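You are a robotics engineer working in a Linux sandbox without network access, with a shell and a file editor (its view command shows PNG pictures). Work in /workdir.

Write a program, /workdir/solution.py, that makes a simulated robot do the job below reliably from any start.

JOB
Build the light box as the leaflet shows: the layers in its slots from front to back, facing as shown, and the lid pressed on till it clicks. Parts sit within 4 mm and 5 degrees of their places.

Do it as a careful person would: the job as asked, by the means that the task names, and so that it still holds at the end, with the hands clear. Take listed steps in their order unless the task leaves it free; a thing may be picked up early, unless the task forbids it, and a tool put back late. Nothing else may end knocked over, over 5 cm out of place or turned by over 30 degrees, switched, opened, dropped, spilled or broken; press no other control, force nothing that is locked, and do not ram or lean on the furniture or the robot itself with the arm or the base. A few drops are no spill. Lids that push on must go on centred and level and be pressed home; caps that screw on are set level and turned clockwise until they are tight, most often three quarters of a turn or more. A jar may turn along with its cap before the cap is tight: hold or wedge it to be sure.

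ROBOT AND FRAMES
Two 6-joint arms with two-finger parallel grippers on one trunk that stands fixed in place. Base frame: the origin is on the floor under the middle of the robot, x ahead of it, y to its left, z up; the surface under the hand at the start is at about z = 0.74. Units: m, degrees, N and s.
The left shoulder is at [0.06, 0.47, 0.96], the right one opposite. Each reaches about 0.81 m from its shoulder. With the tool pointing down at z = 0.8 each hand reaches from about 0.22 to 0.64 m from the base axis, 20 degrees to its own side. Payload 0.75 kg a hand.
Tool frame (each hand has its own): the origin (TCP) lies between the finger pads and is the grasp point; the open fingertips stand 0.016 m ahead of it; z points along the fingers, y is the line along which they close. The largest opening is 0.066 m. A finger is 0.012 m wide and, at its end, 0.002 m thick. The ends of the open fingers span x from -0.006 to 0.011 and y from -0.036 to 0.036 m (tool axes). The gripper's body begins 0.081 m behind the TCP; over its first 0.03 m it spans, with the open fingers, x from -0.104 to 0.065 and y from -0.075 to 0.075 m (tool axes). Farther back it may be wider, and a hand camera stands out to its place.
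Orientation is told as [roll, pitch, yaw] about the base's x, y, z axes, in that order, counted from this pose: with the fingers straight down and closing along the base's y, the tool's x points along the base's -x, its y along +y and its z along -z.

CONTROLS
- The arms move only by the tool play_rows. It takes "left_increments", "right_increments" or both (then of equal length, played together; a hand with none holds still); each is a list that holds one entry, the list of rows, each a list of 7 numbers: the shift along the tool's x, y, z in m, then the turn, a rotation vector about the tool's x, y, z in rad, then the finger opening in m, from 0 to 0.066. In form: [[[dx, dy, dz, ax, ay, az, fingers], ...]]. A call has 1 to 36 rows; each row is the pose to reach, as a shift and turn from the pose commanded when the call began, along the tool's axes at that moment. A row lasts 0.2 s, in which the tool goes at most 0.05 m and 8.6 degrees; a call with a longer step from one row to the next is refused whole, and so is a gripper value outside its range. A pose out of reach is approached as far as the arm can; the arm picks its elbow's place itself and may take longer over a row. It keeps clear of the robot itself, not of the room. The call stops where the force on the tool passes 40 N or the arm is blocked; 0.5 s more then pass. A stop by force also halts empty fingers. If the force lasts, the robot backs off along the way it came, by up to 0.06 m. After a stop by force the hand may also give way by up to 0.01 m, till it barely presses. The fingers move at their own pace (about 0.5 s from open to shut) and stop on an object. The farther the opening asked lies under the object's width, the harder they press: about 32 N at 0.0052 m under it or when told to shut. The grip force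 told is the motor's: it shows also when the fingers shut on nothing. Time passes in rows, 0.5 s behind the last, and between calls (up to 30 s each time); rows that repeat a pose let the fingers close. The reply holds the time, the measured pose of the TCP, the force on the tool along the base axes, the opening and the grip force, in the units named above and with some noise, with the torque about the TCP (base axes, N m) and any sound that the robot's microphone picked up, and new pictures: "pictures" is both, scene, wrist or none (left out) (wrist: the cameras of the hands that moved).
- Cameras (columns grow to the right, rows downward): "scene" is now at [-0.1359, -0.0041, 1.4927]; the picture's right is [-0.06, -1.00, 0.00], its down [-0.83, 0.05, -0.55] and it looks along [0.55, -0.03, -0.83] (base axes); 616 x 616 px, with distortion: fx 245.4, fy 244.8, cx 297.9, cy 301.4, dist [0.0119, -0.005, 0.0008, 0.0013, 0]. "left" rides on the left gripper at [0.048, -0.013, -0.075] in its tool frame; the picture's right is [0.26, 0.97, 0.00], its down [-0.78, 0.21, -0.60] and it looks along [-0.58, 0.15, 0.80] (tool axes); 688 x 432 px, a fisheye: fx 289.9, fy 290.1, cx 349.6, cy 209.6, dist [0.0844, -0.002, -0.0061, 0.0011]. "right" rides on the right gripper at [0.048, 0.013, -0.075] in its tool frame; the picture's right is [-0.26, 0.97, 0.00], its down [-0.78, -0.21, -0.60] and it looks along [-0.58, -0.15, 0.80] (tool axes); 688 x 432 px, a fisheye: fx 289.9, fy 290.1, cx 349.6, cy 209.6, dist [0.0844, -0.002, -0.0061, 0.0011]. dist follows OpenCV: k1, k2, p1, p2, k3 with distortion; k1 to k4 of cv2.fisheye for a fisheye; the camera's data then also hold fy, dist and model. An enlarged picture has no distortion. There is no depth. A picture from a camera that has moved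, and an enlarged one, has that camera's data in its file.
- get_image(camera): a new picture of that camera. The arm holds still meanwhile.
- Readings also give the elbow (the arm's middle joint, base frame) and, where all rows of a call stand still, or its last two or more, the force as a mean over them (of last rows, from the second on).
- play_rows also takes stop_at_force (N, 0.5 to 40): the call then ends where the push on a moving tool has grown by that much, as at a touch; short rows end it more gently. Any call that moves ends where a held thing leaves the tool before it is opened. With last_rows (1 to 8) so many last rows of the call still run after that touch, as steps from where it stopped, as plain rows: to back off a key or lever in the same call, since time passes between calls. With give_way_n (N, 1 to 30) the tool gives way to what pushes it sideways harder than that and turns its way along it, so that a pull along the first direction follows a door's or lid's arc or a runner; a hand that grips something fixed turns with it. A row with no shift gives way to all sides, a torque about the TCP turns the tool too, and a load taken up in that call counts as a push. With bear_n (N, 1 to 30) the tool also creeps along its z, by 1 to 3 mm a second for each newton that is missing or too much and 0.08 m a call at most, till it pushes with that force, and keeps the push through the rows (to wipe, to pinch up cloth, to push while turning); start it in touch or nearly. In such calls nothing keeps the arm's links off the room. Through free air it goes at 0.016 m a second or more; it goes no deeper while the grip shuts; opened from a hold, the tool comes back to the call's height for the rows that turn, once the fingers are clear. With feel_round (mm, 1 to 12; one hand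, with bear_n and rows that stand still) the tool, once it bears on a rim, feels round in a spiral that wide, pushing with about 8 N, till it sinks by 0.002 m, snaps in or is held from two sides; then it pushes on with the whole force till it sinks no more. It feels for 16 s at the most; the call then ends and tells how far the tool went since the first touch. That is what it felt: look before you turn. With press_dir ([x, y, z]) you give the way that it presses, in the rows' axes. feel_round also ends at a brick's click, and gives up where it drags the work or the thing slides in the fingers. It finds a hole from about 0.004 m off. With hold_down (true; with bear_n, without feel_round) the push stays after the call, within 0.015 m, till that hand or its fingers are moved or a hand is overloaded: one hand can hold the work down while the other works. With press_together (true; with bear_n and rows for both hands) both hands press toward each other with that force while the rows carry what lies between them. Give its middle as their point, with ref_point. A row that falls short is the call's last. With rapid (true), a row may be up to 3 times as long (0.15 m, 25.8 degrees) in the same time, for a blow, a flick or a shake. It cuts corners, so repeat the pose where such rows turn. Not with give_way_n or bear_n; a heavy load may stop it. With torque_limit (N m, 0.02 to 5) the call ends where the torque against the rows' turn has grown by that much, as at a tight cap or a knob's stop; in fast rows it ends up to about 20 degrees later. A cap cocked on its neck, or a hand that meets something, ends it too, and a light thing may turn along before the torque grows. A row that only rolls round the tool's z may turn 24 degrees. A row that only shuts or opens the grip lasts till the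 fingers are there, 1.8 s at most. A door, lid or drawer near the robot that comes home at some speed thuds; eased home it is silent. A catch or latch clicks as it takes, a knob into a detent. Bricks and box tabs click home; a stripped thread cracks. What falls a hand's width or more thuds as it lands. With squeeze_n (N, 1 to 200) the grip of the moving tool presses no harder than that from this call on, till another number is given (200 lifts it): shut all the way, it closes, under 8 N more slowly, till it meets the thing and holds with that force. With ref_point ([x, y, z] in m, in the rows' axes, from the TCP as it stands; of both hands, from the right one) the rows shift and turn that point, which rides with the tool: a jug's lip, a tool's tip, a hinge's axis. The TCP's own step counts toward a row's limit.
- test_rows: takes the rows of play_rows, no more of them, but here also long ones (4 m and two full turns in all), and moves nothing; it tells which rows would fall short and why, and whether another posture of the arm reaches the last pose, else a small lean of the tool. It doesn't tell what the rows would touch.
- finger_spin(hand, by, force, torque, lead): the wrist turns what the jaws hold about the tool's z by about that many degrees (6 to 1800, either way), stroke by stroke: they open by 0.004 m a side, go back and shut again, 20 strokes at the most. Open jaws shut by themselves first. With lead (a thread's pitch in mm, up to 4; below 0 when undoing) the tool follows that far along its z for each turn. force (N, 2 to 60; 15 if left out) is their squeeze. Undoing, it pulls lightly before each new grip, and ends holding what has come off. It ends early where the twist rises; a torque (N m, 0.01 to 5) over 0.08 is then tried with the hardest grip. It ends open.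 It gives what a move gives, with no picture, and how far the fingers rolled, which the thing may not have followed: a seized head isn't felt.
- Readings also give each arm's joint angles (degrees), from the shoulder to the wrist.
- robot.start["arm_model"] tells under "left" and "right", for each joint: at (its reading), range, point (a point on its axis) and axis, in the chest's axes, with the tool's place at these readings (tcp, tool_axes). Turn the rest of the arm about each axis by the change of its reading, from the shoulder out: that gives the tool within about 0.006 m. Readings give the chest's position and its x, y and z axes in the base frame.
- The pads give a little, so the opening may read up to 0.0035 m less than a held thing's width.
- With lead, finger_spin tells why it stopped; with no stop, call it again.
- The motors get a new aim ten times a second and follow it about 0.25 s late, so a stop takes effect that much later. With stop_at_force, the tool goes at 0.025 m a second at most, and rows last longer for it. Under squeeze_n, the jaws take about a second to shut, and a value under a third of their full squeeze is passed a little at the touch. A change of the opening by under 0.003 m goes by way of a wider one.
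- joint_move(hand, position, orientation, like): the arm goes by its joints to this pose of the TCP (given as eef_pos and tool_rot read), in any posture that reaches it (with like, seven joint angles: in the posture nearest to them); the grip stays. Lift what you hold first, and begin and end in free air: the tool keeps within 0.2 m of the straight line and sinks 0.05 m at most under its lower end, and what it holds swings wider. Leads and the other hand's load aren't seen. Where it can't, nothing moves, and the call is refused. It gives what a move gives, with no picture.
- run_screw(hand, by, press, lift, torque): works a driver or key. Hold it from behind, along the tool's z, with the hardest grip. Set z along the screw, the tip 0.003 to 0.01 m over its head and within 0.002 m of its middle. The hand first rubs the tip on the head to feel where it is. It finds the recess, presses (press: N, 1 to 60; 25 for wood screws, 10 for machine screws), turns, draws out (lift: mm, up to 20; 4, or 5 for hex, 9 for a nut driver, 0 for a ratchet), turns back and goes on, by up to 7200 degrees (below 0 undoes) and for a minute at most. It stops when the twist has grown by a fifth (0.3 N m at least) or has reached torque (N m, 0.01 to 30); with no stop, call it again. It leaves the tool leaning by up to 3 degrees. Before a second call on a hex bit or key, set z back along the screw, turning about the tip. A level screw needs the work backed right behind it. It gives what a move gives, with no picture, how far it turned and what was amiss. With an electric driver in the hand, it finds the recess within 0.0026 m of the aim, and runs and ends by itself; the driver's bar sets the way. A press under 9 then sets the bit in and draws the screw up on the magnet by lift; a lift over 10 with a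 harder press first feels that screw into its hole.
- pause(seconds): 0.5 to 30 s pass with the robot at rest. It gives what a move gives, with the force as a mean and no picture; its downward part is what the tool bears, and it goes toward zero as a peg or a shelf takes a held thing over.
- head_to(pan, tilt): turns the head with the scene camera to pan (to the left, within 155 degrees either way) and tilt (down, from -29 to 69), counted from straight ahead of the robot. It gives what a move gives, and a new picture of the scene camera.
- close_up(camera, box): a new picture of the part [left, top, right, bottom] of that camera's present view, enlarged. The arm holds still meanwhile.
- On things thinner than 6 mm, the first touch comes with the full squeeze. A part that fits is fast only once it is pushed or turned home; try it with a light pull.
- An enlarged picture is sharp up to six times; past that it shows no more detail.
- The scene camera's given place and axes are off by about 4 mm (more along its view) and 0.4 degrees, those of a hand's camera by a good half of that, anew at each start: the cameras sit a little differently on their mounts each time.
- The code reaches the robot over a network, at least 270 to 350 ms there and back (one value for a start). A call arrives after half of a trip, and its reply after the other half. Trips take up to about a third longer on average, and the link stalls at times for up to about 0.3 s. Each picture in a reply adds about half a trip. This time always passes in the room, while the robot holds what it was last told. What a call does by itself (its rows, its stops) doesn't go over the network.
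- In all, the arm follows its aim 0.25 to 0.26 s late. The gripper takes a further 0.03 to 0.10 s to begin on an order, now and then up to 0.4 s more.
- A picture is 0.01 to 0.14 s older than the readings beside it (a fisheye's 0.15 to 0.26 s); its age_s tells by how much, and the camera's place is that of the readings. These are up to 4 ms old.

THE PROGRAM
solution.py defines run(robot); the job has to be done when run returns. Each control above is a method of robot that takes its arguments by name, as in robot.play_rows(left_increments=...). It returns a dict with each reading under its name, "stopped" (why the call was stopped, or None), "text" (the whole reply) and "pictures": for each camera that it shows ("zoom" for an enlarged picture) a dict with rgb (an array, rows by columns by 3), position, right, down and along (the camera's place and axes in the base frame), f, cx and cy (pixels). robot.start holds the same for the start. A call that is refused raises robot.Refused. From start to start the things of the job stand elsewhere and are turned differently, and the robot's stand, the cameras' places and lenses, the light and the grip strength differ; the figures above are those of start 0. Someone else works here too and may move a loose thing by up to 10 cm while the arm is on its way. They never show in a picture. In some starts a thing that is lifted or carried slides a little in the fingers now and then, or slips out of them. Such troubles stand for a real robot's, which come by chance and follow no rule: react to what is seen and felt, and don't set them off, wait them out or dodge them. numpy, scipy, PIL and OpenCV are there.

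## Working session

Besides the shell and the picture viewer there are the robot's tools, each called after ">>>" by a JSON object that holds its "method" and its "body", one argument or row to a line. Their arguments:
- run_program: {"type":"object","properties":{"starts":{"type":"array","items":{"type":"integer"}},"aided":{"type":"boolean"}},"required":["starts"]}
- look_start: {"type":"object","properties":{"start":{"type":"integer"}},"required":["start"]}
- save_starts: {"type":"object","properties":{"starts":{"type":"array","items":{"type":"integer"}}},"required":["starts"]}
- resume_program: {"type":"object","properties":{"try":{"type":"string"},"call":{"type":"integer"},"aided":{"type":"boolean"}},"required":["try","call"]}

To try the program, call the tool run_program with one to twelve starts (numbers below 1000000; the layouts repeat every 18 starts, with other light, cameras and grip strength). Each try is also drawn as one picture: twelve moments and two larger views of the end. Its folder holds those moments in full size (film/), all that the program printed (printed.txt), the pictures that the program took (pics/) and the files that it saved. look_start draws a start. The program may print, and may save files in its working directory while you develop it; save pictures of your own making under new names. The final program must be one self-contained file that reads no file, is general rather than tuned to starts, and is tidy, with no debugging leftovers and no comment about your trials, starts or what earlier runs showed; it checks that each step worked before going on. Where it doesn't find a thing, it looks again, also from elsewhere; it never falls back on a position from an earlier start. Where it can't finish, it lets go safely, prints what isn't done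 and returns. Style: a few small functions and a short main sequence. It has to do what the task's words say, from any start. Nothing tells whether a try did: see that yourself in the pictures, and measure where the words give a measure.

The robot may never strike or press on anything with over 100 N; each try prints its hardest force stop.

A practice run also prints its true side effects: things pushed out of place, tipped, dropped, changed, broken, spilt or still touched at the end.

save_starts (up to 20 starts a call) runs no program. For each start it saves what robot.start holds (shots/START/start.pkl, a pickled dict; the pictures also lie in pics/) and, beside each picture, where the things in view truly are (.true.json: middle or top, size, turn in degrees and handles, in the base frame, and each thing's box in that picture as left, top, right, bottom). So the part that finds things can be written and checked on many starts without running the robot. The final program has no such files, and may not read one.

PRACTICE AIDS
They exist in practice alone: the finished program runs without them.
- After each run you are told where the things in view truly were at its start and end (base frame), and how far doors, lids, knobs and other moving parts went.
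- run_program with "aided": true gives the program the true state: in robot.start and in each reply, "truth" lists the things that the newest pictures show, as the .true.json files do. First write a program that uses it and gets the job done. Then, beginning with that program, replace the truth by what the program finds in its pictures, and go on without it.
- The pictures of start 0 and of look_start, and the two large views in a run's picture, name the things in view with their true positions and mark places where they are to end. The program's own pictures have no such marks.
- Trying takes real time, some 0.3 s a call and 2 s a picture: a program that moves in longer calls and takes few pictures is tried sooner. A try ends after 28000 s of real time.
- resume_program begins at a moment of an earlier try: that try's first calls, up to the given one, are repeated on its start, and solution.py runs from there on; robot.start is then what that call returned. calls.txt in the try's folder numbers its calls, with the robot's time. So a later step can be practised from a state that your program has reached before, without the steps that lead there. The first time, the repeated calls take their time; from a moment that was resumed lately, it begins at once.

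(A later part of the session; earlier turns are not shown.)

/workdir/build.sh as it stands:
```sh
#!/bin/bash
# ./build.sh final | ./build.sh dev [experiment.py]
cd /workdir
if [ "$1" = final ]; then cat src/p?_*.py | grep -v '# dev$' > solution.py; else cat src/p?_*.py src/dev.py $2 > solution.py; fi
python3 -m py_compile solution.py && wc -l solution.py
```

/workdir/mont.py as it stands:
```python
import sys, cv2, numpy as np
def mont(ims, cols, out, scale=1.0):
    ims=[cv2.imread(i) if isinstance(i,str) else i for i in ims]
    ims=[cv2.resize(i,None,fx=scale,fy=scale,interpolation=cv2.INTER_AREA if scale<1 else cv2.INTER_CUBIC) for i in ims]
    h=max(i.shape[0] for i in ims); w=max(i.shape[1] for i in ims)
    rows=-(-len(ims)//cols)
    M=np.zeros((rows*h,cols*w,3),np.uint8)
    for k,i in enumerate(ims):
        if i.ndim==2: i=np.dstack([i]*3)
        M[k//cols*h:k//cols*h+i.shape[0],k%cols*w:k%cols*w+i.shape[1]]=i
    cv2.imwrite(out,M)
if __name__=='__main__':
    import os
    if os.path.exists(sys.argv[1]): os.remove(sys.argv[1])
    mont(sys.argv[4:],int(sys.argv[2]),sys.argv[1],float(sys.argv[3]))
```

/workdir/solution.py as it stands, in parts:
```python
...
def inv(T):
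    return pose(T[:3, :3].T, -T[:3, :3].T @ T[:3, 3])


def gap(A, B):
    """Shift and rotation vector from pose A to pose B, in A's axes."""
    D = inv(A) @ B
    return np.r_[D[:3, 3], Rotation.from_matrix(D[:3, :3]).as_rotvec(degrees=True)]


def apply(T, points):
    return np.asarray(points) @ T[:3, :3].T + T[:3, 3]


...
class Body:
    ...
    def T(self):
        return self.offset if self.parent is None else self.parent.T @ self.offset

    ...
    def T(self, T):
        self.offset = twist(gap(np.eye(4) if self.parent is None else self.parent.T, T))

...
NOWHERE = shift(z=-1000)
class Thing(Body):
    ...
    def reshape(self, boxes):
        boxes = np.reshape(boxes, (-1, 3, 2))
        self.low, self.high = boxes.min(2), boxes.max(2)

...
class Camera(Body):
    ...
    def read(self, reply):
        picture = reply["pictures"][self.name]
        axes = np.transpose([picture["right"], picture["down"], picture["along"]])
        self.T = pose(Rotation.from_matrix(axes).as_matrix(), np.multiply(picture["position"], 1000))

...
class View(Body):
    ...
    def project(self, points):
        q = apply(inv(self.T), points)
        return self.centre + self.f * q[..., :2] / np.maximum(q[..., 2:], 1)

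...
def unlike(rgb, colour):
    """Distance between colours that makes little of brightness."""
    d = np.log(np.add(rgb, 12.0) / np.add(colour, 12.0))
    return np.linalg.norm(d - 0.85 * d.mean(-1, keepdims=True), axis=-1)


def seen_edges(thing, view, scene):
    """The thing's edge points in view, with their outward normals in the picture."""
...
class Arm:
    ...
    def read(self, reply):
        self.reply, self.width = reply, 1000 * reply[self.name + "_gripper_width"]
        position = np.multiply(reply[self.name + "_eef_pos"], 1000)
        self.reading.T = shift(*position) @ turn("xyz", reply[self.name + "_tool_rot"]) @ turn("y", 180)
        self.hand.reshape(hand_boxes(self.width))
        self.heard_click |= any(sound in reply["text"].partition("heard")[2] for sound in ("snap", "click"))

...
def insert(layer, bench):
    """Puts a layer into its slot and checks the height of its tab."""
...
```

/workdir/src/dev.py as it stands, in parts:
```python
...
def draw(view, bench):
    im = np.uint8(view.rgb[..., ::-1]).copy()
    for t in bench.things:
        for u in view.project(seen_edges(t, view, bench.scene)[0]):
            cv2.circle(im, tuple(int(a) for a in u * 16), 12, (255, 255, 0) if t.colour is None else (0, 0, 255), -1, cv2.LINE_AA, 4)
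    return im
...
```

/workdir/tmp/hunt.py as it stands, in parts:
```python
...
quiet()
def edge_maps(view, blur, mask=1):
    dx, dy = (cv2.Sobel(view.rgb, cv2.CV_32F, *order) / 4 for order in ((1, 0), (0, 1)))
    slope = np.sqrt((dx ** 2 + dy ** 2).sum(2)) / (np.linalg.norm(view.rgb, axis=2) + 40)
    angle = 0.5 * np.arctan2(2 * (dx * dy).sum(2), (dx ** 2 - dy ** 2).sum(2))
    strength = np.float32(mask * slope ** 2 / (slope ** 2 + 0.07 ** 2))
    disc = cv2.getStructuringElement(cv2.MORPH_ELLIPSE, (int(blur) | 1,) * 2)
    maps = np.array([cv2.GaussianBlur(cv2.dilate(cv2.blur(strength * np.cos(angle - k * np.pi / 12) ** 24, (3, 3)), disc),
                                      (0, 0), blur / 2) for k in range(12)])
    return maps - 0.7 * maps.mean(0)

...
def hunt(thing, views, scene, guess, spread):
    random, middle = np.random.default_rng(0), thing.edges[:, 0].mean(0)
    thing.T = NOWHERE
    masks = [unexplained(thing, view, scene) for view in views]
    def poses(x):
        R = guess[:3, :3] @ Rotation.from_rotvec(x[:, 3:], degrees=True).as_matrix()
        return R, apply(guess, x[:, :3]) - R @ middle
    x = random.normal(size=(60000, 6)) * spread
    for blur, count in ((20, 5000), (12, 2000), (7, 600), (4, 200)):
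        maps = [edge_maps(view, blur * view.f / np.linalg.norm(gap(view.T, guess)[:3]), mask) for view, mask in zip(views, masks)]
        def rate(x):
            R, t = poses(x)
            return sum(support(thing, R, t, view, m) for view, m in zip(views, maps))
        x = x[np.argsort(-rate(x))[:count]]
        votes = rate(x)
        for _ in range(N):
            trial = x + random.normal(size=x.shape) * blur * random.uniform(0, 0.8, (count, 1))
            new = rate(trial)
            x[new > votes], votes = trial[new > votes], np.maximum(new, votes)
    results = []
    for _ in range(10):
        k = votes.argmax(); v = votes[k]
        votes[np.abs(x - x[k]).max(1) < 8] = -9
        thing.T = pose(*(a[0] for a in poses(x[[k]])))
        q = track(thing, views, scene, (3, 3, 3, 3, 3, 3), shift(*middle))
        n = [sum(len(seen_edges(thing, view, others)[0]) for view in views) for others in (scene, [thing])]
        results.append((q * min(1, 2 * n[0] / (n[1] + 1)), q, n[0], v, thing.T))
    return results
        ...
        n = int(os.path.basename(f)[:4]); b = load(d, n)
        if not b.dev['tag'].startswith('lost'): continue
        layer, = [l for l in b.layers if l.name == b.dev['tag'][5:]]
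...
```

```bash
cd /workdir && python3 - <<'E'
s=open('tmp/hunt.py').read()
i=s.index('def edge_maps'); j=s.index('    results = []')
new='''def cover(self, points, eye):
    back = inv(self.T)
    points = apply(back, points)[:, None]
    ray = apply(back, eye) - points + 1e-6
    a, b = (self.low - points) / ray, (self.high - points) / ray
    near, far = np.minimum(a, b).max(2), np.maximum(a, b).min(2)
    return np.where((near < far) & (far > 0) & (far < 1), far, 0).max(1)

def depth_map(view, scene):
    v, u = np.mgrid[1:view.rgb.shape[0] + 3:3, 1:view.rgb.shape[1] + 3:3]
    far = apply(view.T, 1500 * np.c_[(np.c_[u.ravel(), v.ravel()] - view.centre) / view.f, np.ones(u.size)])
    return 1500 * (1 - np.max([cover(other, far, view.T[:3, 3]) for other in scene], 0)).reshape(u.shape)

def rim_maps(view, thing, scene):
    dx, dy = (cv2.Sobel(view.rgb, cv2.CV_32F, *order) / 4 for order in ((1, 0), (0, 1)))
    slope = np.sqrt((dx ** 2 + dy ** 2).sum(2)) / (np.linalg.norm(view.rgb, axis=2) + 40)
    angle = 0.5 * np.arctan2(2 * (dx * dy).sum(2), (dx ** 2 - dy ** 2).sum(2))
    strength = slope ** 2 / (slope ** 2 + 0.07 ** 2)
    for other in scene:
        p, normal = seen_edges(other, view, scene)
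        for uv, along in zip(view.project(p), normal[:, ::-1] * (6, -6)):
            cv2.line(strength, np.int32(uv - along + 0.5), np.int32(uv + along + 0.5), 0, 3)
    maps = []
    d = np.float32(unlike(view.rgb, thing.colour))
    for a in np.arange(24) * np.pi / 12:
        step = np.round(3 * np.array([np.sin(a), np.cos(a)])).astype(int)
        inside, outside = np.roll(d, step, (0, 1)), np.roll(d, -step, (0, 1))
        maps.append(cv2.blur(np.float32(strength * np.cos(angle - a) ** 24 * (inside < outside) * np.exp(-np.maximum(inside - C0, 0) ** 2 / C1)), (3, 3)))
    return maps
def widen(maps, blur):
    disc = cv2.getStructuringElement(cv2.MORPH_ELLIPSE, (int(blur) | 1,) * 2)
    return np.array([cv2.GaussianBlur(cv2.dilate(m, disc), (0, 0), blur / 2) for m in maps])

def support(thing, R, t, view, maps, depth):
    p, _, u, v = np.float32(np.swapaxes(thing.edges[np.random.default_rng(0).permutation(len(thing.edges))[:90]], 0, 1))
    back = inv(view.T)
    R, t = np.float32(back[:3, :3] @ R), np.float32(apply(back, t))
    eye = -(t[:, None] @ R)[:, 0]
    sense = np.float32(eye @ u.T > (p * u).sum(1)) - (eye @ v.T > (p * v).sum(1))
    (x, y, z), (dx, dy, dz) = np.swapaxes(R @ p.T + t[..., None], 0, 1), np.swapaxes(R @ np.cross(u, v).T, 0, 1)
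    nx, ny = SG * sense * (dy - y * dz / z), SG * sense * (x * dz / z - dx)
    direction = np.round(np.arctan2(ny, nx) * (12 / np.pi)).astype(int) % 24
    u, v = (np.clip(c + view.f * a / z + 0.5, 0, size - 1).astype(int) for c, a, size in zip(view.centre, (x, y), maps.shape[:0:-1]))
    return ((maps[direction, v, u] - PEN) * np.hypot(nx, ny) * (z < depth[v // 3, u // 3] + 5)).mean(1)

def hunt(thing, views, scene, guess, spread):
    random, middle = np.random.default_rng(0), thing.edges[:, 0].mean(0)
    thing.T = NOWHERE
    raw = [rim_maps(view, thing, scene) for view in views]
    depths = [depth_map(view, scene) for view in views]
    def poses(x):
        R = guess[:3, :3] @ Rotation.from_rotvec(x[:, 3:], degrees=True).as_matrix()
        return R, apply(guess, x[:, :3]) - R @ middle
    x = random.normal(size=(60000, 6)) * spread
    for blur, count in ((16, 5000), (10, 2000), (6, 600), (4, 200)):
        maps = [widen(m, blur * view.f / np.linalg.norm(gap(view.T, guess)[:3])) for view, m in zip(views, raw)]
        def rate(x):
            R, t = poses(x)
            return sum(support(thing, R, t, *a) for a in zip(views, maps, depths))
        x = x[np.argsort(-rate(x))[:count]]
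        votes = rate(x)
        for _ in range(N):
            trial = x + random.normal(size=x.shape) * blur * random.uniform(0, 0.8, (count, 1))
            new = rate(trial)
            x[new > votes], votes = trial[new > votes], np.maximum(new, votes)
'''
s=s[:i]+new+s[j:]
s=s.replace("N = 40\n","N = 40; SG=1; PEN=0.2; C0=0.2; C1=0.03\nfor a in sys.argv[1:]: exec(a)\n").replace("res[:4]","res[:2]")
open('tmp/hunt.py','w').write(s)
E
cat > tmp/sg.py <<'E'
import sys; sys.path.insert(0,'/workdir'); 
from solution import *
# camera looks along z; box edge at x=+1 with faces u=(0,0,-1) (front, seen), v=(1,0,0)
u=np.array([0,0,-1.]);v=np.array([1.,0,0]);d=np.cross(u,v);print('sense 1, nx',d[1])
E
python3 tmp/sg.py; (OMP_NUM_THREADS=1 python3 tmp/hunt.py SG=-1 > tmp/h1.txt & OMP_NUM_THREADS=1 python3 tmp/hunt.py SG=-1 PEN=0.05 > tmp/h2.txt; wait); cat tmp/h1.txt; awk '{printf "%s ", $NF}' tmp/h2.txt
```

```text
sense 1, nx -1.0
start73 78 clear pane tilt 83 11s 0.49 q0.89 n115 v0.10 e104 | 0.46 q0.46 n186 v0.11 e309 best e 97
start73 95 black layer tilt 20 11s 0.71 q0.71 n127 v0.12 e205 | 0.70 q0.72 n121 v0.11 e254 best e 205
start73 112 blue layer tilt 34 10s 0.14 q0.42 n52 v0.06 e158 | 0.13 q0.39 n51 v0.06 e163 best e 158
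start73 129 purple layer tilt 2 10s 0.82 q0.82 n246 v0.32 e2 | 0.81 q0.81 n245 v0.21 e2 best e 1
start78 78 clear pane tilt 31 10s 0.42 q0.42 n210 v0.12 e166 | 0.39 q0.39 n226 v0.11 e128 best e 128
start78 95 black layer tilt 3 10s 0.87 q0.87 n239 v0.43 e2 | 0.87 q0.87 n239 v0.29 e2 best e 2
start78 112 blue layer tilt 31 10s 0.24 q0.33 n90 v0.05 e121 | 0.10 q0.45 n36 v0.04 e176 best e 121
start78 129 purple layer tilt 89 10s 0.05 q0.53 n16 v0.02 e135 | 0.05 q0.55 n15 v0.02 e112 best e 105
start81 209 pink layer tilt 31 10s 0.75 q0.75 n280 v0.11 e1 | 0.47 q0.47 n247 v0.03 e36 best e 1
start81 226 orange layer tilt 90 10s 0.84 q0.84 n210 v0.20 e3 | 0.83 q0.83 n210 v0.18 e3 best e 3
start81 243 yellow layer tilt 86 9s 0.87 q0.87 n165 v0.22 e2 | 0.78 q0.78 n131 v0.13 e16 best e 2
start81 260 white diffuser tilt 90 10s 0.92 q0.92 n154 v0.31 e2 | 0.74 q0.77 n112 v0.17 e15 best e 2
start83 111 black layer tilt 6 10s 0.53 q0.53 n225 v0.10 e311 | 0.52 q0.52 n195 v0.10 e274 best e 203
start83 129 blue layer tilt 10 10s 0.79 q0.79 n183 v0.19 e2 | 0.75 q0.75 n188 v0.12 e4 best e 2
start83 146 purple layer tilt 90 10s 0.72 q0.72 n189 v0.09 e2 | 0.45 q0.57 n139 v0.06 e25 best e 2
start83 163 pink layer tilt 25 10s 0.84 q0.84 n331 v0.18 e1 | 0.82 q0.82 n331 v0.12 e1 best e 1
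start87 110 black layer tilt 11 10s 0.65 q0.65 n148 v0.10 e185 | 0.64 q0.64 n192 v0.11 e179 best e 166
start87 127 blue layer tilt 73 10s 0.75 q0.75 n251 v0.14 e1 | 0.38 q0.38 n212 v0.05 e39 best e 1
start87 144 purple layer tilt 26 10s 0.15 q0.44 n50 v0.06 e92 | 0.15 q0.56 n47 v0.06 e71 best e 71
start87 161 pink layer tilt 25 10s 0.83 q0.83 n317 v0.13 e1 | 0.83 q0.83 n317 v0.11 e1 best e 1
118 161 1 1 255 2 1 24 0 3 2 2 192 2 2 1 208 1 9 1 
```

```bash
cd /workdir && python3 - <<'E'
s=open('tmp/hunt.py').read()
s=s.replace("        x = x[np.argsort(-rate(x))[:count]]\n","""        x = x[np.argsort(-rate(x))]
        x = x[np.sort(np.unique(x // (2 * blur), axis=0, return_index=True)[1])[:count]]
""").replace("PEN=0.2;","PEN=0.05; ONLY='';")
s=s.replace("        if not b.dev['tag'].startswith('lost'): continue","        if not b.dev['tag'].startswith('lost '+ONLY): continue")
s+='''        layer.T = res[0][4]; b.things = [layer]
        for k, v in enumerate(views): cv2.imwrite('tmp/h_%s_%d_%d.jpg' % (d[14:], n, k), draw(v, b))
'''
open('tmp/hunt.py','w').write(s)
E
rm -f tmp/h_*.jpg; (OMP_NUM_THREADS=1 python3 tmp/hunt.py SG=-1 "ONLY='black'" & OMP_NUM_THREADS=1 python3 tmp/hunt.py SG=-1 "ONLY='clear'"; wait); python3 mont.py tmp/a.jpg 3 0.62 tmp/h_73_95_?.jpg tmp/h_83_111_?.jpg tmp/h_78_78_?.jpg
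```

```text
start73 95 black layer tilt 20 11s 0.60 q0.60 n174 v0.22 e222 | 0.60 q0.60 n153 v0.22 e271 best e 222
start73 78 clear pane tilt 83 12s 0.41 q0.41 n400 v0.25 e213 | 0.40 q0.40 n383 v0.25 e141 best e 123
start78 95 black layer tilt 3 11s 0.87 q0.87 n239 v0.58 e2 | 0.87 q0.87 n239 v0.41 e2 best e 2
start78 78 clear pane tilt 31 11s 0.37 q0.37 n396 v0.30 e333 | 0.37 q0.37 n398 v0.31 e325 best e 301
start83 111 black layer tilt 6 10s 0.52 q0.52 n186 v0.24 e299 | 0.51 q0.51 n242 v0.25 e305 best e 277
start87 110 black layer tilt 11 10s 0.52 q0.52 n250 v0.27 e187 | 0.52 q0.52 n261 v0.28 e195 best e 187
```

View /workdir/tmp/a.jpg

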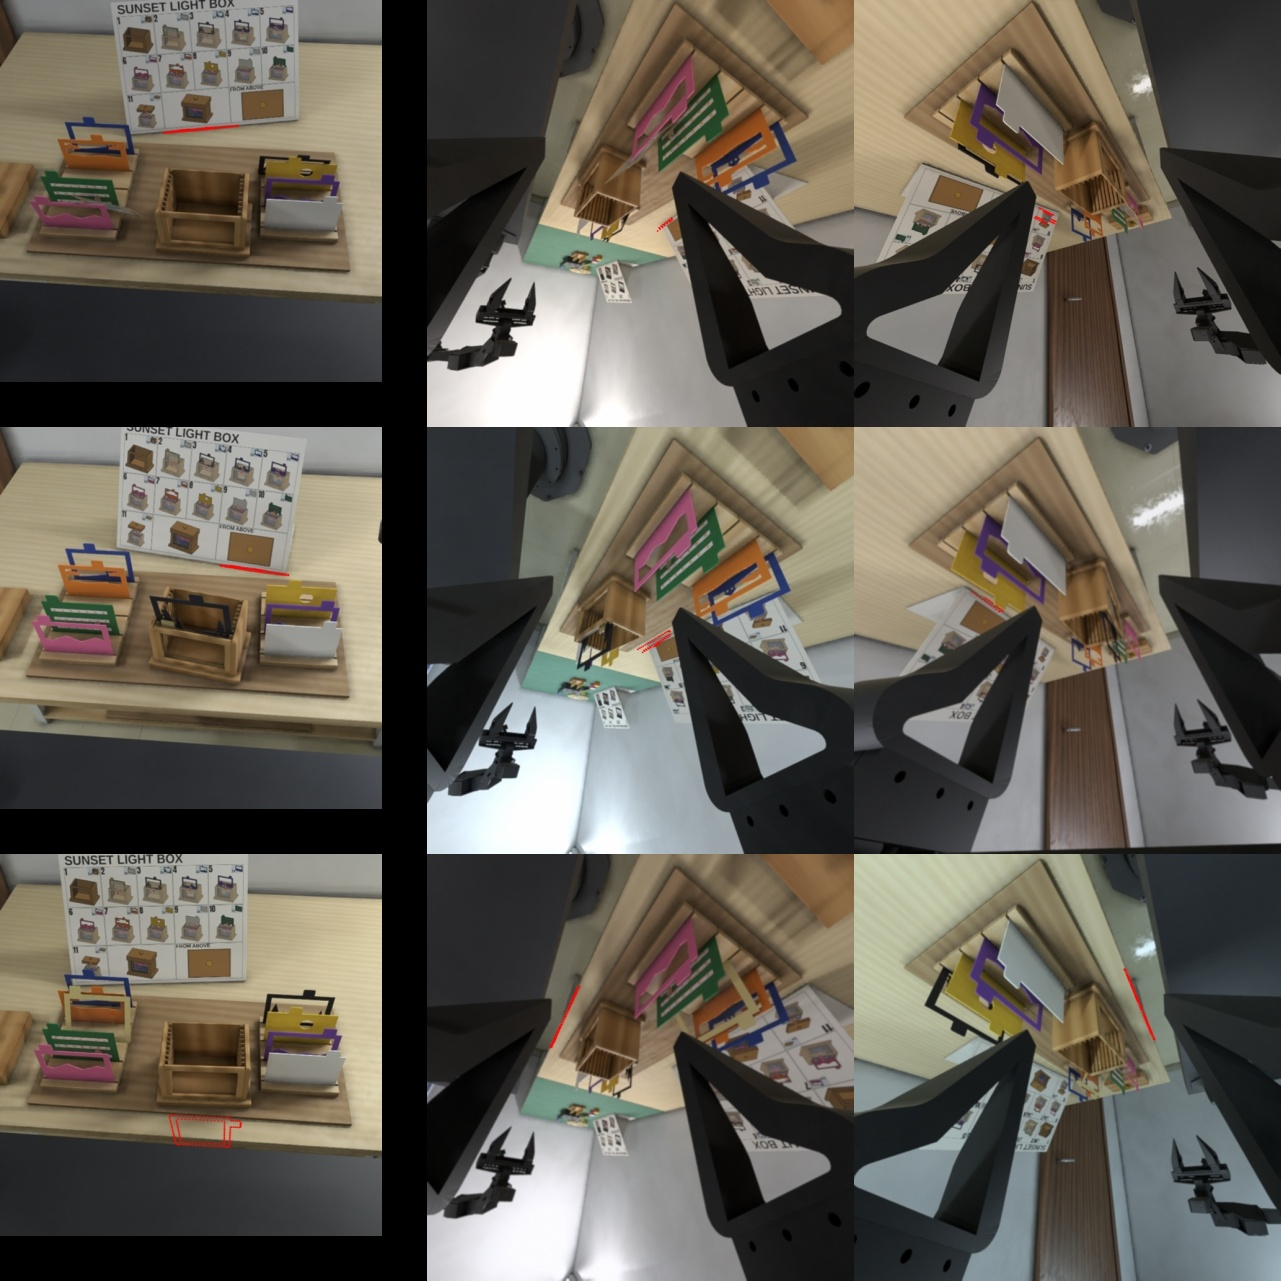

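```bash
cd /workdir && python3 - <<'E'
s=open('tmp/hunt.py').read()
s=s.replace("    return ((maps[direction, v, u] - PEN)","""    size = np.ptp(p, axis=0)
    facing = np.minimum(1, FA * np.abs(eye) @ (size.min() / size) / np.linalg.norm(eye, axis=1))
    return facing * ((maps[direction, v, u] - PEN)""").replace("PEN=0.05;","PEN=0.05; FA=2;")
s=s.replace("results.append((q * min(1, 2 * n[0] / (n[1] + 1)), q, n[0], v, thing.T))","""v2 = sum(support(thing, thing.T[None, :3, :3], thing.T[None, :3, 3], *a) for a in zip(views, maps, depths))[0]
        results.append((q * v2, q, n[0], v, thing.T))""")
open('tmp/hunt.py','w').write(s)
E
(OMP_NUM_THREADS=1 python3 tmp/hunt.py SG=-1 > tmp/h1.txt & OMP_NUM_THREADS=1 python3 tmp/hunt.py SG=-1 C0=0.12 C1=0.02 > tmp/h2.txt; wait); cat tmp/h1.txt; awk '{printf "%s ", $NF}' tmp/h2.txt
```

```text
start73 78 clear pane tilt 83 13s 0.06 q0.34 n301 v0.20 e108 | 0.06 q0.32 n335 v0.21 e110 best e 81
start73 95 black layer tilt 20 11s 0.05 q0.34 n198 v0.15 e380 | 0.04 q0.24 n293 v0.18 e334 best e 165
start73 112 blue layer tilt 34 11s 0.17 q0.80 n334 v0.14 e1 | 0.17 q0.80 n336 v0.17 e0 best e 0
start73 129 purple layer tilt 2 10s 0.37 q0.82 n245 v0.31 e2 | 0.36 q0.82 n246 v0.45 e2 best e 1
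start78 78 clear pane tilt 31 11s 0.08 q0.38 n322 v0.22 e40 | 0.07 q0.36 n345 v0.21 e43 best e 40
start78 95 black layer tilt 3 11s 0.49 q0.88 n239 v0.57 e2 | 0.49 q0.87 n239 v0.42 e2 best e 2
start78 112 blue layer tilt 31 10s 0.19 q0.81 n318 v0.18 e1 | 0.18 q0.81 n317 v0.18 e1 best e 1
start78 129 purple layer tilt 89 11s 0.02 q0.31 n205 v0.07 e29 | 0.02 q0.25 n143 v0.08 e55 best e 20
start81 209 pink layer tilt 31 11s 0.15 q0.76 n277 v0.13 e1 | 0.15 q0.74 n272 v0.12 e1 best e 0
start81 226 orange layer tilt 90 11s 0.32 q0.84 n210 v0.37 e3 | 0.32 q0.84 n210 v0.35 e3 best e 3
start81 243 yellow layer tilt 86 11s 0.30 q0.87 n165 v0.35 e2 | 0.30 q0.87 n165 v0.25 e2 best e 2
start81 260 white diffuser tilt 90 11s 0.42 q0.92 n154 v0.45 e2 | 0.30 q0.75 n154 v0.36 e7 best e 1
start83 111 black layer tilt 6 10s 0.17 q0.84 n276 v0.20 e0 | 0.16 q0.80 n262 v0.17 e1 best e 0
start83 129 blue layer tilt 10 10s 0.21 q0.79 n182 v0.20 e2 | 0.21 q0.78 n183 v0.27 e2 best e 2
start83 146 purple layer tilt 90 10s 0.08 q0.72 n188 v0.11 e2 | 0.02 q0.22 n162 v0.10 e71 best e 2
start83 163 pink layer tilt 25 10s 0.31 q0.83 n331 v0.22 e1 | 0.31 q0.84 n331 v0.37 e1 best e 1
start87 110 black layer tilt 11 12s 0.08 q0.38 n309 v0.21 e262 | 0.07 q0.39 n342 v0.20 e281 best e 225
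start87 127 blue layer tilt 73 11s 0.17 q0.75 n252 v0.18 e1 | 0.17 q0.76 n251 v0.21 e1 best e 1
start87 144 purple layer tilt 26 11s 0.03 q0.38 n65 v0.09 e71 | 0.03 q0.52 n42 v0.08 e78 best e 52
start87 161 pink layer tilt 25 10s 0.33 q0.83 n317 v0.27 e1 | 0.33 q0.83 n317 v0.40 e1 best e 1
89 153 1 2 1 2 1 25 1 2 2 2 0 1 1 1 1 0 66 1 
```

```bash
cd /workdir && ./build.sh dev
```

```text
1111 solution.py
```

>>> {"method": "run_program", "body": {
  "starts": [90,92,93,94,95,97,100,102,103,104,107,80],
  "aided": true
}}

```text
start 90: the program ran to its end; ended at 668 s after 424 calls; force stops 0; side effects: none; picture: runs/016_start90/film.png
truly, at the start (base frame, m): oak light box frame middle [0.546, -0.026, 0.808], turned -100.0 degrees; clear front pane middle [0.426, 0.177, 0.807], turned -88.0 degrees; black card layer middle [0.512, -0.25, 0.807], turned -88.0 degrees; blue card layer middle [0.526, 0.18, 0.807], turned -88.0 degrees; purple card layer middle [0.413, -0.253, 0.807], turned -88.0 degrees; pink card layer middle [0.326, 0.175, 0.807], turned -88.0 degrees; orange card layer middle [0.476, 0.179, 0.807], turned -88.0 degrees; yellow card layer middle [0.462, -0.252, 0.807], turned -88.0 degrees; white diffuser sheet middle [0.362, -0.254, 0.807], turned -88.0 degrees; green lamp panel middle [0.375, 0.176, 0.808], turned -88.0 degrees; oak light box lid middle [0.331, -0.034, 0.773], turned -79.0 degrees; card layer board middle [0.43, -0.037, 0.751], turned -88.0 degrees
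truly, at the end (base frame, m): oak light box frame middle [0.355, -0.007, 0.808], turned -90.0 degrees; clear front pane middle [0.313, -0.008, 0.823], turned -89.0 degrees; black card layer middle [0.324, -0.006, 0.823], turned -90.0 degrees; blue card layer middle [0.334, -0.007, 0.823], turned -90.0 degrees; purple card layer middle [0.344, -0.007, 0.823], turned -89.0 degrees; pink card layer middle [0.355, -0.007, 0.823], turned -89.0 degrees; orange card layer middle [0.365, -0.007, 0.823], turned -90.0 degrees; yellow card layer middle [0.375, -0.006, 0.823], turned -89.0 degrees; white diffuser sheet middle [0.386, -0.006, 0.823], turned -90.0 degrees; green lamp panel middle [0.395, -0.007, 0.823], turned -90.0 degrees; oak light box lid middle [0.355, -0.007, 0.886], turned -90.0 degrees

start 92: the program ran to its end; ended at 627 s after 411 calls; force stops 0; side effects: none; picture: runs/016_start92/film.png
truly, at the start (base frame, m): oak light box frame middle [0.544, 0.096, 0.808], turned -68.0 degrees; clear front pane middle [0.431, 0.325, 0.807], turned -90.0 degrees; black card layer middle [0.506, -0.105, 0.807], turned -90.0 degrees; blue card layer middle [0.532, 0.325, 0.807], turned -90.0 degrees; purple card layer middle [0.407, -0.105, 0.807], turned -90.0 degrees; pink card layer middle [0.332, 0.325, 0.807], turned -90.0 degrees; orange card layer middle [0.482, 0.325, 0.807], turned -90.0 degrees; yellow card layer middle [0.456, -0.105, 0.807], turned -90.0 degrees; white diffuser sheet middle [0.356, -0.105, 0.807], turned -90.0 degrees; green lamp panel middle [0.38, 0.325, 0.808], turned -90.0 degrees; oak light box lid middle [0.343, 0.11, 0.773], turned -90.0 degrees; card layer board middle [0.43, 0.11, 0.751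], turned -90.0 degrees
truly, at the end (base frame, m): oak light box frame middle [0.354, 0.076, 0.808], turned -90.0 degrees; clear front pane middle [0.312, 0.075, 0.823], turned -90.0 degrees; black card layer middle [0.323, 0.076, 0.823], turned -90.0 degrees; blue card layer middle [0.333, 0.077, 0.823], turned -90.0 degrees; purple card layer middle [0.344, 0.076, 0.823], turned -90.0 degrees; pink card layer middle [0.353, 0.076, 0.823], turned -90.0 degrees; orange card layer middle [0.364, 0.075, 0.823], turned -90.0 degrees; yellow card layer middle [0.375, 0.076, 0.823], turned -90.0 degrees; white diffuser sheet middle [0.385, 0.076, 0.823], turned -90.0 degrees; green lamp panel middle [0.394, 0.076, 0.823], turned -90.0 degrees; oak light box lid middle [0.354, 0.076, 0.886], turned -90.0 degrees

start 93: the program ran to its end; ended at 634 s after 407 calls; force stops 0; side effects: none; picture: runs/016_start93/film.png
truly, at the start (base frame, m): oak light box frame middle [0.52, -0.028, 0.808], turned -131.0 degrees; clear front pane middle [0.431, 0.175, 0.807], turned -90.0 degrees; black card layer middle [0.506, -0.255, 0.807], turned -90.0 degrees; blue card layer middle [0.532, 0.175, 0.807], turned -90.0 degrees; purple card layer middle [0.407, -0.255, 0.807], turned -90.0 degrees; pink card layer middle [0.332, 0.175, 0.807], turned -90.0 degrees; orange card layer middle [0.482, 0.175, 0.807], turned -90.0 degrees; yellow card layer middle [0.456, -0.255, 0.807], turned -90.0 degrees; white diffuser sheet middle [0.356, -0.255, 0.807], turned -90.0 degrees; green lamp panel middle [0.38, 0.175, 0.808], turned -90.0 degrees; oak light box lid middle [0.343, -0.04, 0.773], turned -90.0 degrees; card layer board middle [0.43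, -0.04, 0.751], turned -90.0 degrees
truly, at the end (base frame, m): oak light box frame middle [0.355, -0.009, 0.808], turned -90.0 degrees; clear front pane middle [0.313, -0.009, 0.823], turned -90.0 degrees; black card layer middle [0.323, -0.008, 0.823], turned -90.0 degrees; blue card layer middle [0.334, -0.009, 0.823], turned -91.0 degrees; purple card layer middle [0.344, -0.009, 0.823], turned -90.0 degrees; pink card layer middle [0.354, -0.01, 0.823], turned -91.0 degrees; orange card layer middle [0.365, -0.008, 0.823], turned -90.0 degrees; yellow card layer middle [0.375, -0.01, 0.823], turned -90.0 degrees; white diffuser sheet middle [0.385, -0.01, 0.823], turned -90.0 degrees; green lamp panel middle [0.395, -0.009, 0.823], turned -90.0 degrees; oak light box lid middle [0.355, -0.009, 0.886], turned -91.0 degrees

start 94: the program ran to its end; ended at 633 s after 425 calls; force stops 0; side effects: light lid is still touched; picture: runs/016_start94/film.png
truly, at the start (base frame, m): oak light box frame middle [0.537, -0.035, 0.808], turned 96.0 degrees; clear front pane middle [0.431, 0.175, 0.807], turned -90.0 degrees; black card layer middle [0.506, -0.255, 0.807], turned -90.0 degrees; blue card layer middle [0.532, 0.175, 0.807], turned -90.0 degrees; purple card layer middle [0.407, -0.255, 0.807], turned -90.0 degrees; pink card layer middle [0.332, 0.175, 0.807], turned -90.0 degrees; orange card layer middle [0.482, 0.175, 0.807], turned -90.0 degrees; yellow card layer middle [0.456, -0.255, 0.807], turned -90.0 degrees; white diffuser sheet middle [0.356, -0.255, 0.807], turned -90.0 degrees; green lamp panel middle [0.38, 0.175, 0.808], turned -90.0 degrees; oak light box lid middle [0.352, -0.052, 0.773], turned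 125.0 degrees; card layer board middle [0.43, -0.04, 0.751], turned -90.0 degrees; light box leaflet middle [0.73, -0.151, 0.873], turned -91.0 degrees
truly, at the end (base frame, m): oak light box frame middle [0.358, -0.012, 0.808], turned -90.0 degrees; clear front pane middle [0.317, -0.012, 0.823], turned -90.0 degrees; black card layer middle [0.327, -0.012, 0.823], turned -90.0 degrees; blue card layer middle [0.336, -0.012, 0.823], turned -90.0 degrees; purple card layer middle [0.347, -0.012, 0.823], turned -90.0 degrees; pink card layer middle [0.357, -0.012, 0.823], turned -90.0 degrees; orange card layer middle [0.367, -0.012, 0.823], turned -90.0 degrees; yellow card layer middle [0.378, -0.012, 0.823], turned -90.0 degrees; white diffuser sheet middle [0.388, -0.012, 0.823], turned -90.0 degrees; green lamp panel middle [0.398, -0.013, 0.823], turned -90.0 degrees; oak light box lid middle [0.359, -0.012, 0.905], turned 89.0 degrees; card layer board middle [0.43, -0.04, 0.751], turned -90.0 degrees; light box leaflet middle [0.73, -0.151, 0.873], turned -91.0 degrees

start 95: the program ran to its end; ended at 611 s after 402 calls; force stops 0; side effects: none; picture: runs/016_start95/film.png
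truly, at the start (base frame, m): oak light box frame middle [0.593, 0.062, 0.808], turned -92.0 degrees; clear front pane middle [0.486, 0.275, 0.807], turned -90.0 degrees; black card layer middle [0.561, -0.155, 0.807], turned -90.0 degrees; blue card layer middle [0.586, 0.275, 0.807], turned -90.0 degrees; purple card layer middle [0.462, -0.156, 0.807], turned -90.0 degrees; pink card layer middle [0.386, 0.274, 0.807], turned -90.0 degrees; orange card layer middle [0.536, 0.275, 0.807], turned -90.0 degrees; yellow card layer middle [0.511, -0.155, 0.807], turned -90.0 degrees; white diffuser sheet middle [0.411, -0.156, 0.807], turned -90.0 degrees; green lamp panel middle [0.435, 0.274, 0.808], turned -90.0 degrees; oak light box lid middle [0.406, 0.053, 0.773], turned -152.0 degrees; card layer board middle [0.484, 0.06, 0.751], turned -90.0 degrees
truly, at the end (base frame, m): oak light box frame middle [0.415, 0.024, 0.808], turned -90.0 degrees; clear front pane middle [0.373, 0.023, 0.823], turned -90.0 degrees; black card layer middle [0.384, 0.023, 0.823], turned -90.0 degrees; blue card layer middle [0.394, 0.024, 0.823], turned -90.0 degrees; purple card layer middle [0.405, 0.024, 0.823], turned -90.0 degrees; pink card layer middle [0.414, 0.024, 0.823], turned -90.0 degrees; green lamp panel middle [0.455, 0.023, 0.823], turned -90.0 degrees; oak light box lid middle [0.415, 0.024, 0.886], turned -90.0 degrees

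start 97: the program ran to its end; ended at 708 s after 443 calls; force stops 0; side effects: none; picture: runs/016_start97/film.png
truly, at the start (base frame, m): oak light box frame middle [0.572, 0.066, 0.808], turned 97.0 degrees; clear front pane middle [0.481, 0.275, 0.807], turned -90.0 degrees; black card layer middle [0.556, -0.155, 0.807], turned -90.0 degrees; blue card layer middle [0.582, 0.275, 0.807], turned -90.0 degrees; purple card layer middle [0.457, -0.155, 0.807], turned -90.0 degrees; pink card layer middle [0.382, 0.275, 0.807], turned -90.0 degrees; orange card layer middle [0.532, 0.275, 0.807], turned -90.0 degrees; yellow card layer middle [0.506, -0.155, 0.807], turned -90.0 degrees; white diffuser sheet middle [0.406, -0.155, 0.807], turned -90.0 degrees; green lamp panel middle [0.43, 0.275, 0.808], turned -90.0 degrees; oak light box lid middle [0.393, 0.06, 0.773], turned -90.0 degrees; card layer board middle [0.48, 0.06, 0.751], turned -90.0 degrees
truly, at the end (base frame, m): oak light box frame middle [0.414, 0.038, 0.808], turned -89.0 degrees; clear front pane middle [0.373, 0.036, 0.823], turned -89.0 degrees; black card layer middle [0.383, 0.038, 0.823], turned -89.0 degrees; blue card layer middle [0.393, 0.037, 0.823], turned -89.0 degrees; purple card layer middle [0.404, 0.038, 0.823], turned -89.0 degrees; pink card layer middle [0.414, 0.037, 0.823], turned -89.0 degrees; green lamp panel middle [0.454, 0.038, 0.823], turned -89.0 degrees; oak light box lid middle [0.414, 0.038, 0.886], turned -89.0 degrees

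start 100: the program ran to its end; ended at 616 s after 410 calls; force stops 0; side effects: none; picture: runs/016_start100/film.png
truly, at the start (base frame, m): oak light box frame middle [0.52, 0.001, 0.808], turned -10.0 degrees; clear front pane middle [0.431, 0.275, 0.807], turned -90.0 degrees; black card layer middle [0.506, -0.155, 0.807], turned -90.0 degrees; blue card layer middle [0.532, 0.275, 0.807], turned -90.0 degrees; purple card layer middle [0.407, -0.155, 0.807], turned -90.0 degrees; pink card layer middle [0.332, 0.275, 0.807], turned -90.0 degrees; orange card layer middle [0.482, 0.275, 0.807], turned -90.0 degrees; yellow card layer middle [0.456, -0.155, 0.807], turned -90.0 degrees; white diffuser sheet middle [0.357, -0.155, 0.807], turned -90.0 degrees; green lamp panel middle [0.38, 0.275, 0.808], turned -90.0 degrees; oak light box lid middle [0.343, 0.06, 0.773], turned -90.0 degrees; card layer board middle [0.43, 0.06, 0.751], turned -90.0 degrees
truly, at the end (base frame, m): oak light box frame middle [0.366, 0.02, 0.808], turned -91.0 degrees; clear front pane middle [0.325, 0.022, 0.823], turned -91.0 degrees; black card layer middle [0.336, 0.022, 0.823], turned -91.0 degrees; blue card layer middle [0.346, 0.021, 0.823], turned -91.0 degrees; purple card layer middle [0.356, 0.021, 0.823], turned -91.0 degrees; pink card layer middle [0.366, 0.021, 0.823], turned -91.0 degrees; orange card layer middle [0.376, 0.02, 0.823], turned -91.0 degrees; white diffuser sheet middle [0.397, 0.02, 0.823], turned -91.0 degrees; green lamp panel middle [0.407, 0.02, 0.823], turned -91.0 degrees; oak light box lid middle [0.366, 0.02, 0.886], turned -91.0 degrees

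start 102: the program ran to its end; ended at 638 s after 413 calls; force stops 0; side effects: none; picture: runs/016_start102/film.png
truly, at the start (base frame, m): oak light box frame middle [0.524, 0.083, 0.808], turned 1.0 degrees; clear front pane middle [0.431, 0.275, 0.807], turned -90.0 degrees; black card layer middle [0.506, -0.155, 0.807], turned -90.0 degrees; blue card layer middle [0.532, 0.275, 0.807], turned -90.0 degrees; purple card layer middle [0.407, -0.155, 0.807], turned -90.0 degrees; pink card layer middle [0.332, 0.275, 0.807], turned -90.0 degrees; orange card layer middle [0.482, 0.275, 0.807], turned -90.0 degrees; yellow card layer middle [0.456, -0.155, 0.807], turned -90.0 degrees; white diffuser sheet middle [0.356, -0.155, 0.807], turned -90.0 degrees; green lamp panel middle [0.38, 0.275, 0.808], turned -90.0 degrees; oak light box lid middle [0.343, 0.06, 0.773], turned -90.0 degrees; card layer board middle [0.43, 0.06, 0.751], turned -90.0 degrees; light box leaflet middle [0.74, 0.079, 0.873], turned -86.0 degrees
truly, at the end (base frame, m): oak light box frame middle [0.359, 0.074, 0.808], turned -89.0 degrees; clear front pane middle [0.317, 0.074, 0.823], turned -89.0 degrees; black card layer middle [0.328, 0.074, 0.823], turned -89.0 degrees; blue card layer middle [0.338, 0.074, 0.823], turned -89.0 degrees; purple card layer middle [0.348, 0.074, 0.823], turned -89.0 degrees; pink card layer middle [0.359, 0.073, 0.823], turned -89.0 degrees; orange card layer middle [0.369, 0.074, 0.823], turned -89.0 degrees; yellow card layer middle [0.379, 0.074, 0.823], turned -89.0 degrees; white diffuser sheet middle [0.389, 0.075, 0.823], turned -89.0 degrees; green lamp panel middle [0.399, 0.075, 0.823], turned -89.0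 degrees; oak light box lid middle [0.359, 0.074, 0.886], turned -90.0 degrees

start 103: the program ran to its end; ended at 643 s after 403 calls; force stops 0; side effects: none; picture: runs/016_start103/film.png
truly, at the start (base frame, m): oak light box frame middle [0.527, 0.049, 0.808], turned 131.0 degrees; clear front pane middle [0.431, 0.275, 0.807], turned -90.0 degrees; black card layer middle [0.506, -0.155, 0.807], turned -90.0 degrees; blue card layer middle [0.532, 0.275, 0.807], turned -90.0 degrees; purple card layer middle [0.407, -0.155, 0.807], turned -90.0 degrees; pink card layer middle [0.332, 0.275, 0.807], turned -90.0 degrees; orange card layer middle [0.482, 0.275, 0.807], turned -90.0 degrees; yellow card layer middle [0.456, -0.155, 0.807], turned -90.0 degrees; white diffuser sheet middle [0.357, -0.155, 0.807], turned -90.0 degrees; green lamp panel middle [0.38, 0.275, 0.808], turned -90.0 degrees; oak light box lid middle [0.343, 0.06, 0.773], turned -90.0 degrees; card layer board middle [0.43, 0.06, 0.751], turned -90.0 degrees
truly, at the end (base frame, m): oak light box frame middle [0.353, 0.032, 0.808], turned -90.0 degrees; clear front pane middle [0.312, 0.031, 0.823], turned -90.0 degrees; black card layer middle [0.322, 0.032, 0.823], turned -90.0 degrees; blue card layer middle [0.332, 0.031, 0.823], turned -90.0 degrees; purple card layer middle [0.343, 0.031, 0.823], turned -90.0 degrees; pink card layer middle [0.353, 0.031, 0.823], turned -90.0 degrees; orange card layer middle [0.364, 0.032, 0.823], turned -90.0 degrees; yellow card layer middle [0.374, 0.032, 0.823], turned -90.0 degrees; white diffuser sheet middle [0.383, 0.032, 0.823], turned -90.0 degrees; green lamp panel middle [0.394, 0.032, 0.823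], turned -90.0 degrees; oak light box lid middle [0.353, 0.032, 0.886], turned -90.0 degrees

start 104: the program ran to its end; ended at 615 s after 401 calls; force stops 0; side effects: none; picture: runs/016_start104/film.png
truly, at the start (base frame, m): oak light box frame middle [0.576, 0.21, 0.808], turned -179.0 degrees; clear front pane middle [0.482, 0.377, 0.807], turned -91.0 degrees; black card layer middle [0.55, -0.055, 0.807], turned -91.0 degrees; blue card layer middle [0.583, 0.375, 0.807], turned -91.0 degrees; purple card layer middle [0.451, -0.053, 0.807], turned -91.0 degrees; pink card layer middle [0.383, 0.378, 0.807], turned -91.0 degrees; orange card layer middle [0.533, 0.376, 0.807], turned -91.0 degrees; yellow card layer middle [0.5, -0.054, 0.807], turned -91.0 degrees; white diffuser sheet middle [0.4, -0.052, 0.807], turned -91.0 degrees; green lamp panel middle [0.431, 0.377, 0.808], turned -91.0 degrees; oak light box lid middle [0.39, 0.163, 0.773], turned -91.0 degrees; card layer board middle [0.477, 0.162, 0.751], turned -91.0 degrees
truly, at the end (base frame, m): oak light box frame middle [0.394, 0.163, 0.808], turned -91.0 degrees; clear front pane middle [0.352, 0.164, 0.823], turned -91.0 degrees; black card layer middle [0.363, 0.164, 0.823], turned -91.0 degrees; blue card layer middle [0.373, 0.163, 0.823], turned -91.0 degrees; purple card layer middle [0.383, 0.162, 0.823], turned -91.0 degrees; pink card layer middle [0.394, 0.162, 0.823], turned -91.0 degrees; orange card layer middle [0.404, 0.162, 0.823], turned -91.0 degrees; yellow card layer middle [0.414, 0.162, 0.823], turned -91.0 degrees; white diffuser sheet middle [0.425, 0.162, 0.823], turned -91.0 degrees; green lamp panel middle [0.434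, 0.162, 0.823], turned -91.0 degrees; oak light box lid middle [0.394, 0.163, 0.886], turned -91.0 degrees

start 107: the program ran to its end; ended at 636 s after 419 calls; force stops 0; side effects: none; picture: runs/016_start107/film.png
truly, at the start (base frame, m): oak light box frame middle [0.562, 0.097, 0.808], turned -70.0 degrees; clear front pane middle [0.481, 0.325, 0.807], turned -90.0 degrees; black card layer middle [0.556, -0.105, 0.807], turned -90.0 degrees; blue card layer middle [0.582, 0.325, 0.807], turned -90.0 degrees; purple card layer middle [0.457, -0.105, 0.807], turned -90.0 degrees; pink card layer middle [0.382, 0.325, 0.807], turned -90.0 degrees; orange card layer middle [0.532, 0.325, 0.807], turned -90.0 degrees; yellow card layer middle [0.506, -0.105, 0.807], turned -90.0 degrees; white diffuser sheet middle [0.406, -0.105, 0.807], turned -90.0 degrees; green lamp panel middle [0.43, 0.325, 0.808], turned -90.0 degrees; oak light box lid middle [0.393, 0.11, 0.773], turned -90.0 degrees; card layer board middle [0.48, 0.11, 0.751], turned -90.0 degrees
truly, at the end (base frame, m): oak light box frame middle [0.415, 0.082, 0.808], turned -100.0 degrees; clear front pane middle [0.374, 0.09, 0.823], turned -100.0 degrees; black card layer middle [0.384, 0.087, 0.823], turned -100.0 degrees; blue card layer middle [0.395, 0.086, 0.823], turned -100.0 degrees; purple card layer middle [0.405, 0.084, 0.823], turned -100.0 degrees; pink card layer middle [0.415, 0.083, 0.823], turned -100.0 degrees; orange card layer middle [0.425, 0.08, 0.823], turned -100.0 degrees; white diffuser sheet middle [0.446, 0.078, 0.823], turned -100.0 degrees; green lamp panel middle [0.454, 0.075, 0.823], turned -100.0 degrees; oak light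 box lid middle [0.415, 0.082, 0.886], turned -100.0 degrees

start 80: the program ran to its end; ended at 589 s after 396 calls; force stops 0; side effects: none; picture: runs/016_start80/film.png
truly, at the start (base frame, m): oak light box frame middle [0.542, 0.16, 0.808], turned -90.0 degrees; clear front pane middle [0.482, 0.375, 0.807], turned -90.0 degrees; black card layer middle [0.556, -0.055, 0.807], turned -90.0 degrees; blue card layer middle [0.582, 0.375, 0.807], turned -90.0 degrees; purple card layer middle [0.457, -0.055, 0.807], turned -90.0 degrees; pink card layer middle [0.382, 0.375, 0.807], turned -90.0 degrees; orange card layer middle [0.532, 0.375, 0.807], turned -90.0 degrees; yellow card layer middle [0.506, -0.055, 0.807], turned -90.0 degrees; white diffuser sheet middle [0.406, -0.055, 0.807], turned -90.0 degrees; green lamp panel middle [0.43, 0.375, 0.808], turned -90.0 degrees; oak light box lid middle [0.393, 0.16, 0.773], turned -90.0 degrees; card layer board middle [0.48, 0.16, 0.751], turned -90.0 degrees
truly, at the end (base frame, m): oak light box frame middle [0.407, 0.163, 0.808], turned -89.0 degrees; clear front pane middle [0.366, 0.163, 0.823], turned -89.0 degrees; black card layer middle [0.376, 0.163, 0.823], turned -89.0 degrees; blue card layer middle [0.387, 0.162, 0.823], turned -89.0 degrees; purple card layer middle [0.397, 0.163, 0.823], turned -89.0 degrees; pink card layer middle [0.407, 0.163, 0.823], turned -89.0 degrees; orange card layer middle [0.418, 0.164, 0.823], turned -89.0 degrees; yellow card layer middle [0.428, 0.164, 0.823], turned -89.0 degrees; white diffuser sheet middle [0.438, 0.163, 0.823], turned -90.0 degrees; green lamp panel middle [0.448, 0.164, 0.823], turned -90.0 degrees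; oak light box lid middle [0.407, 0.163, 0.886], turned -89.0 degrees
```

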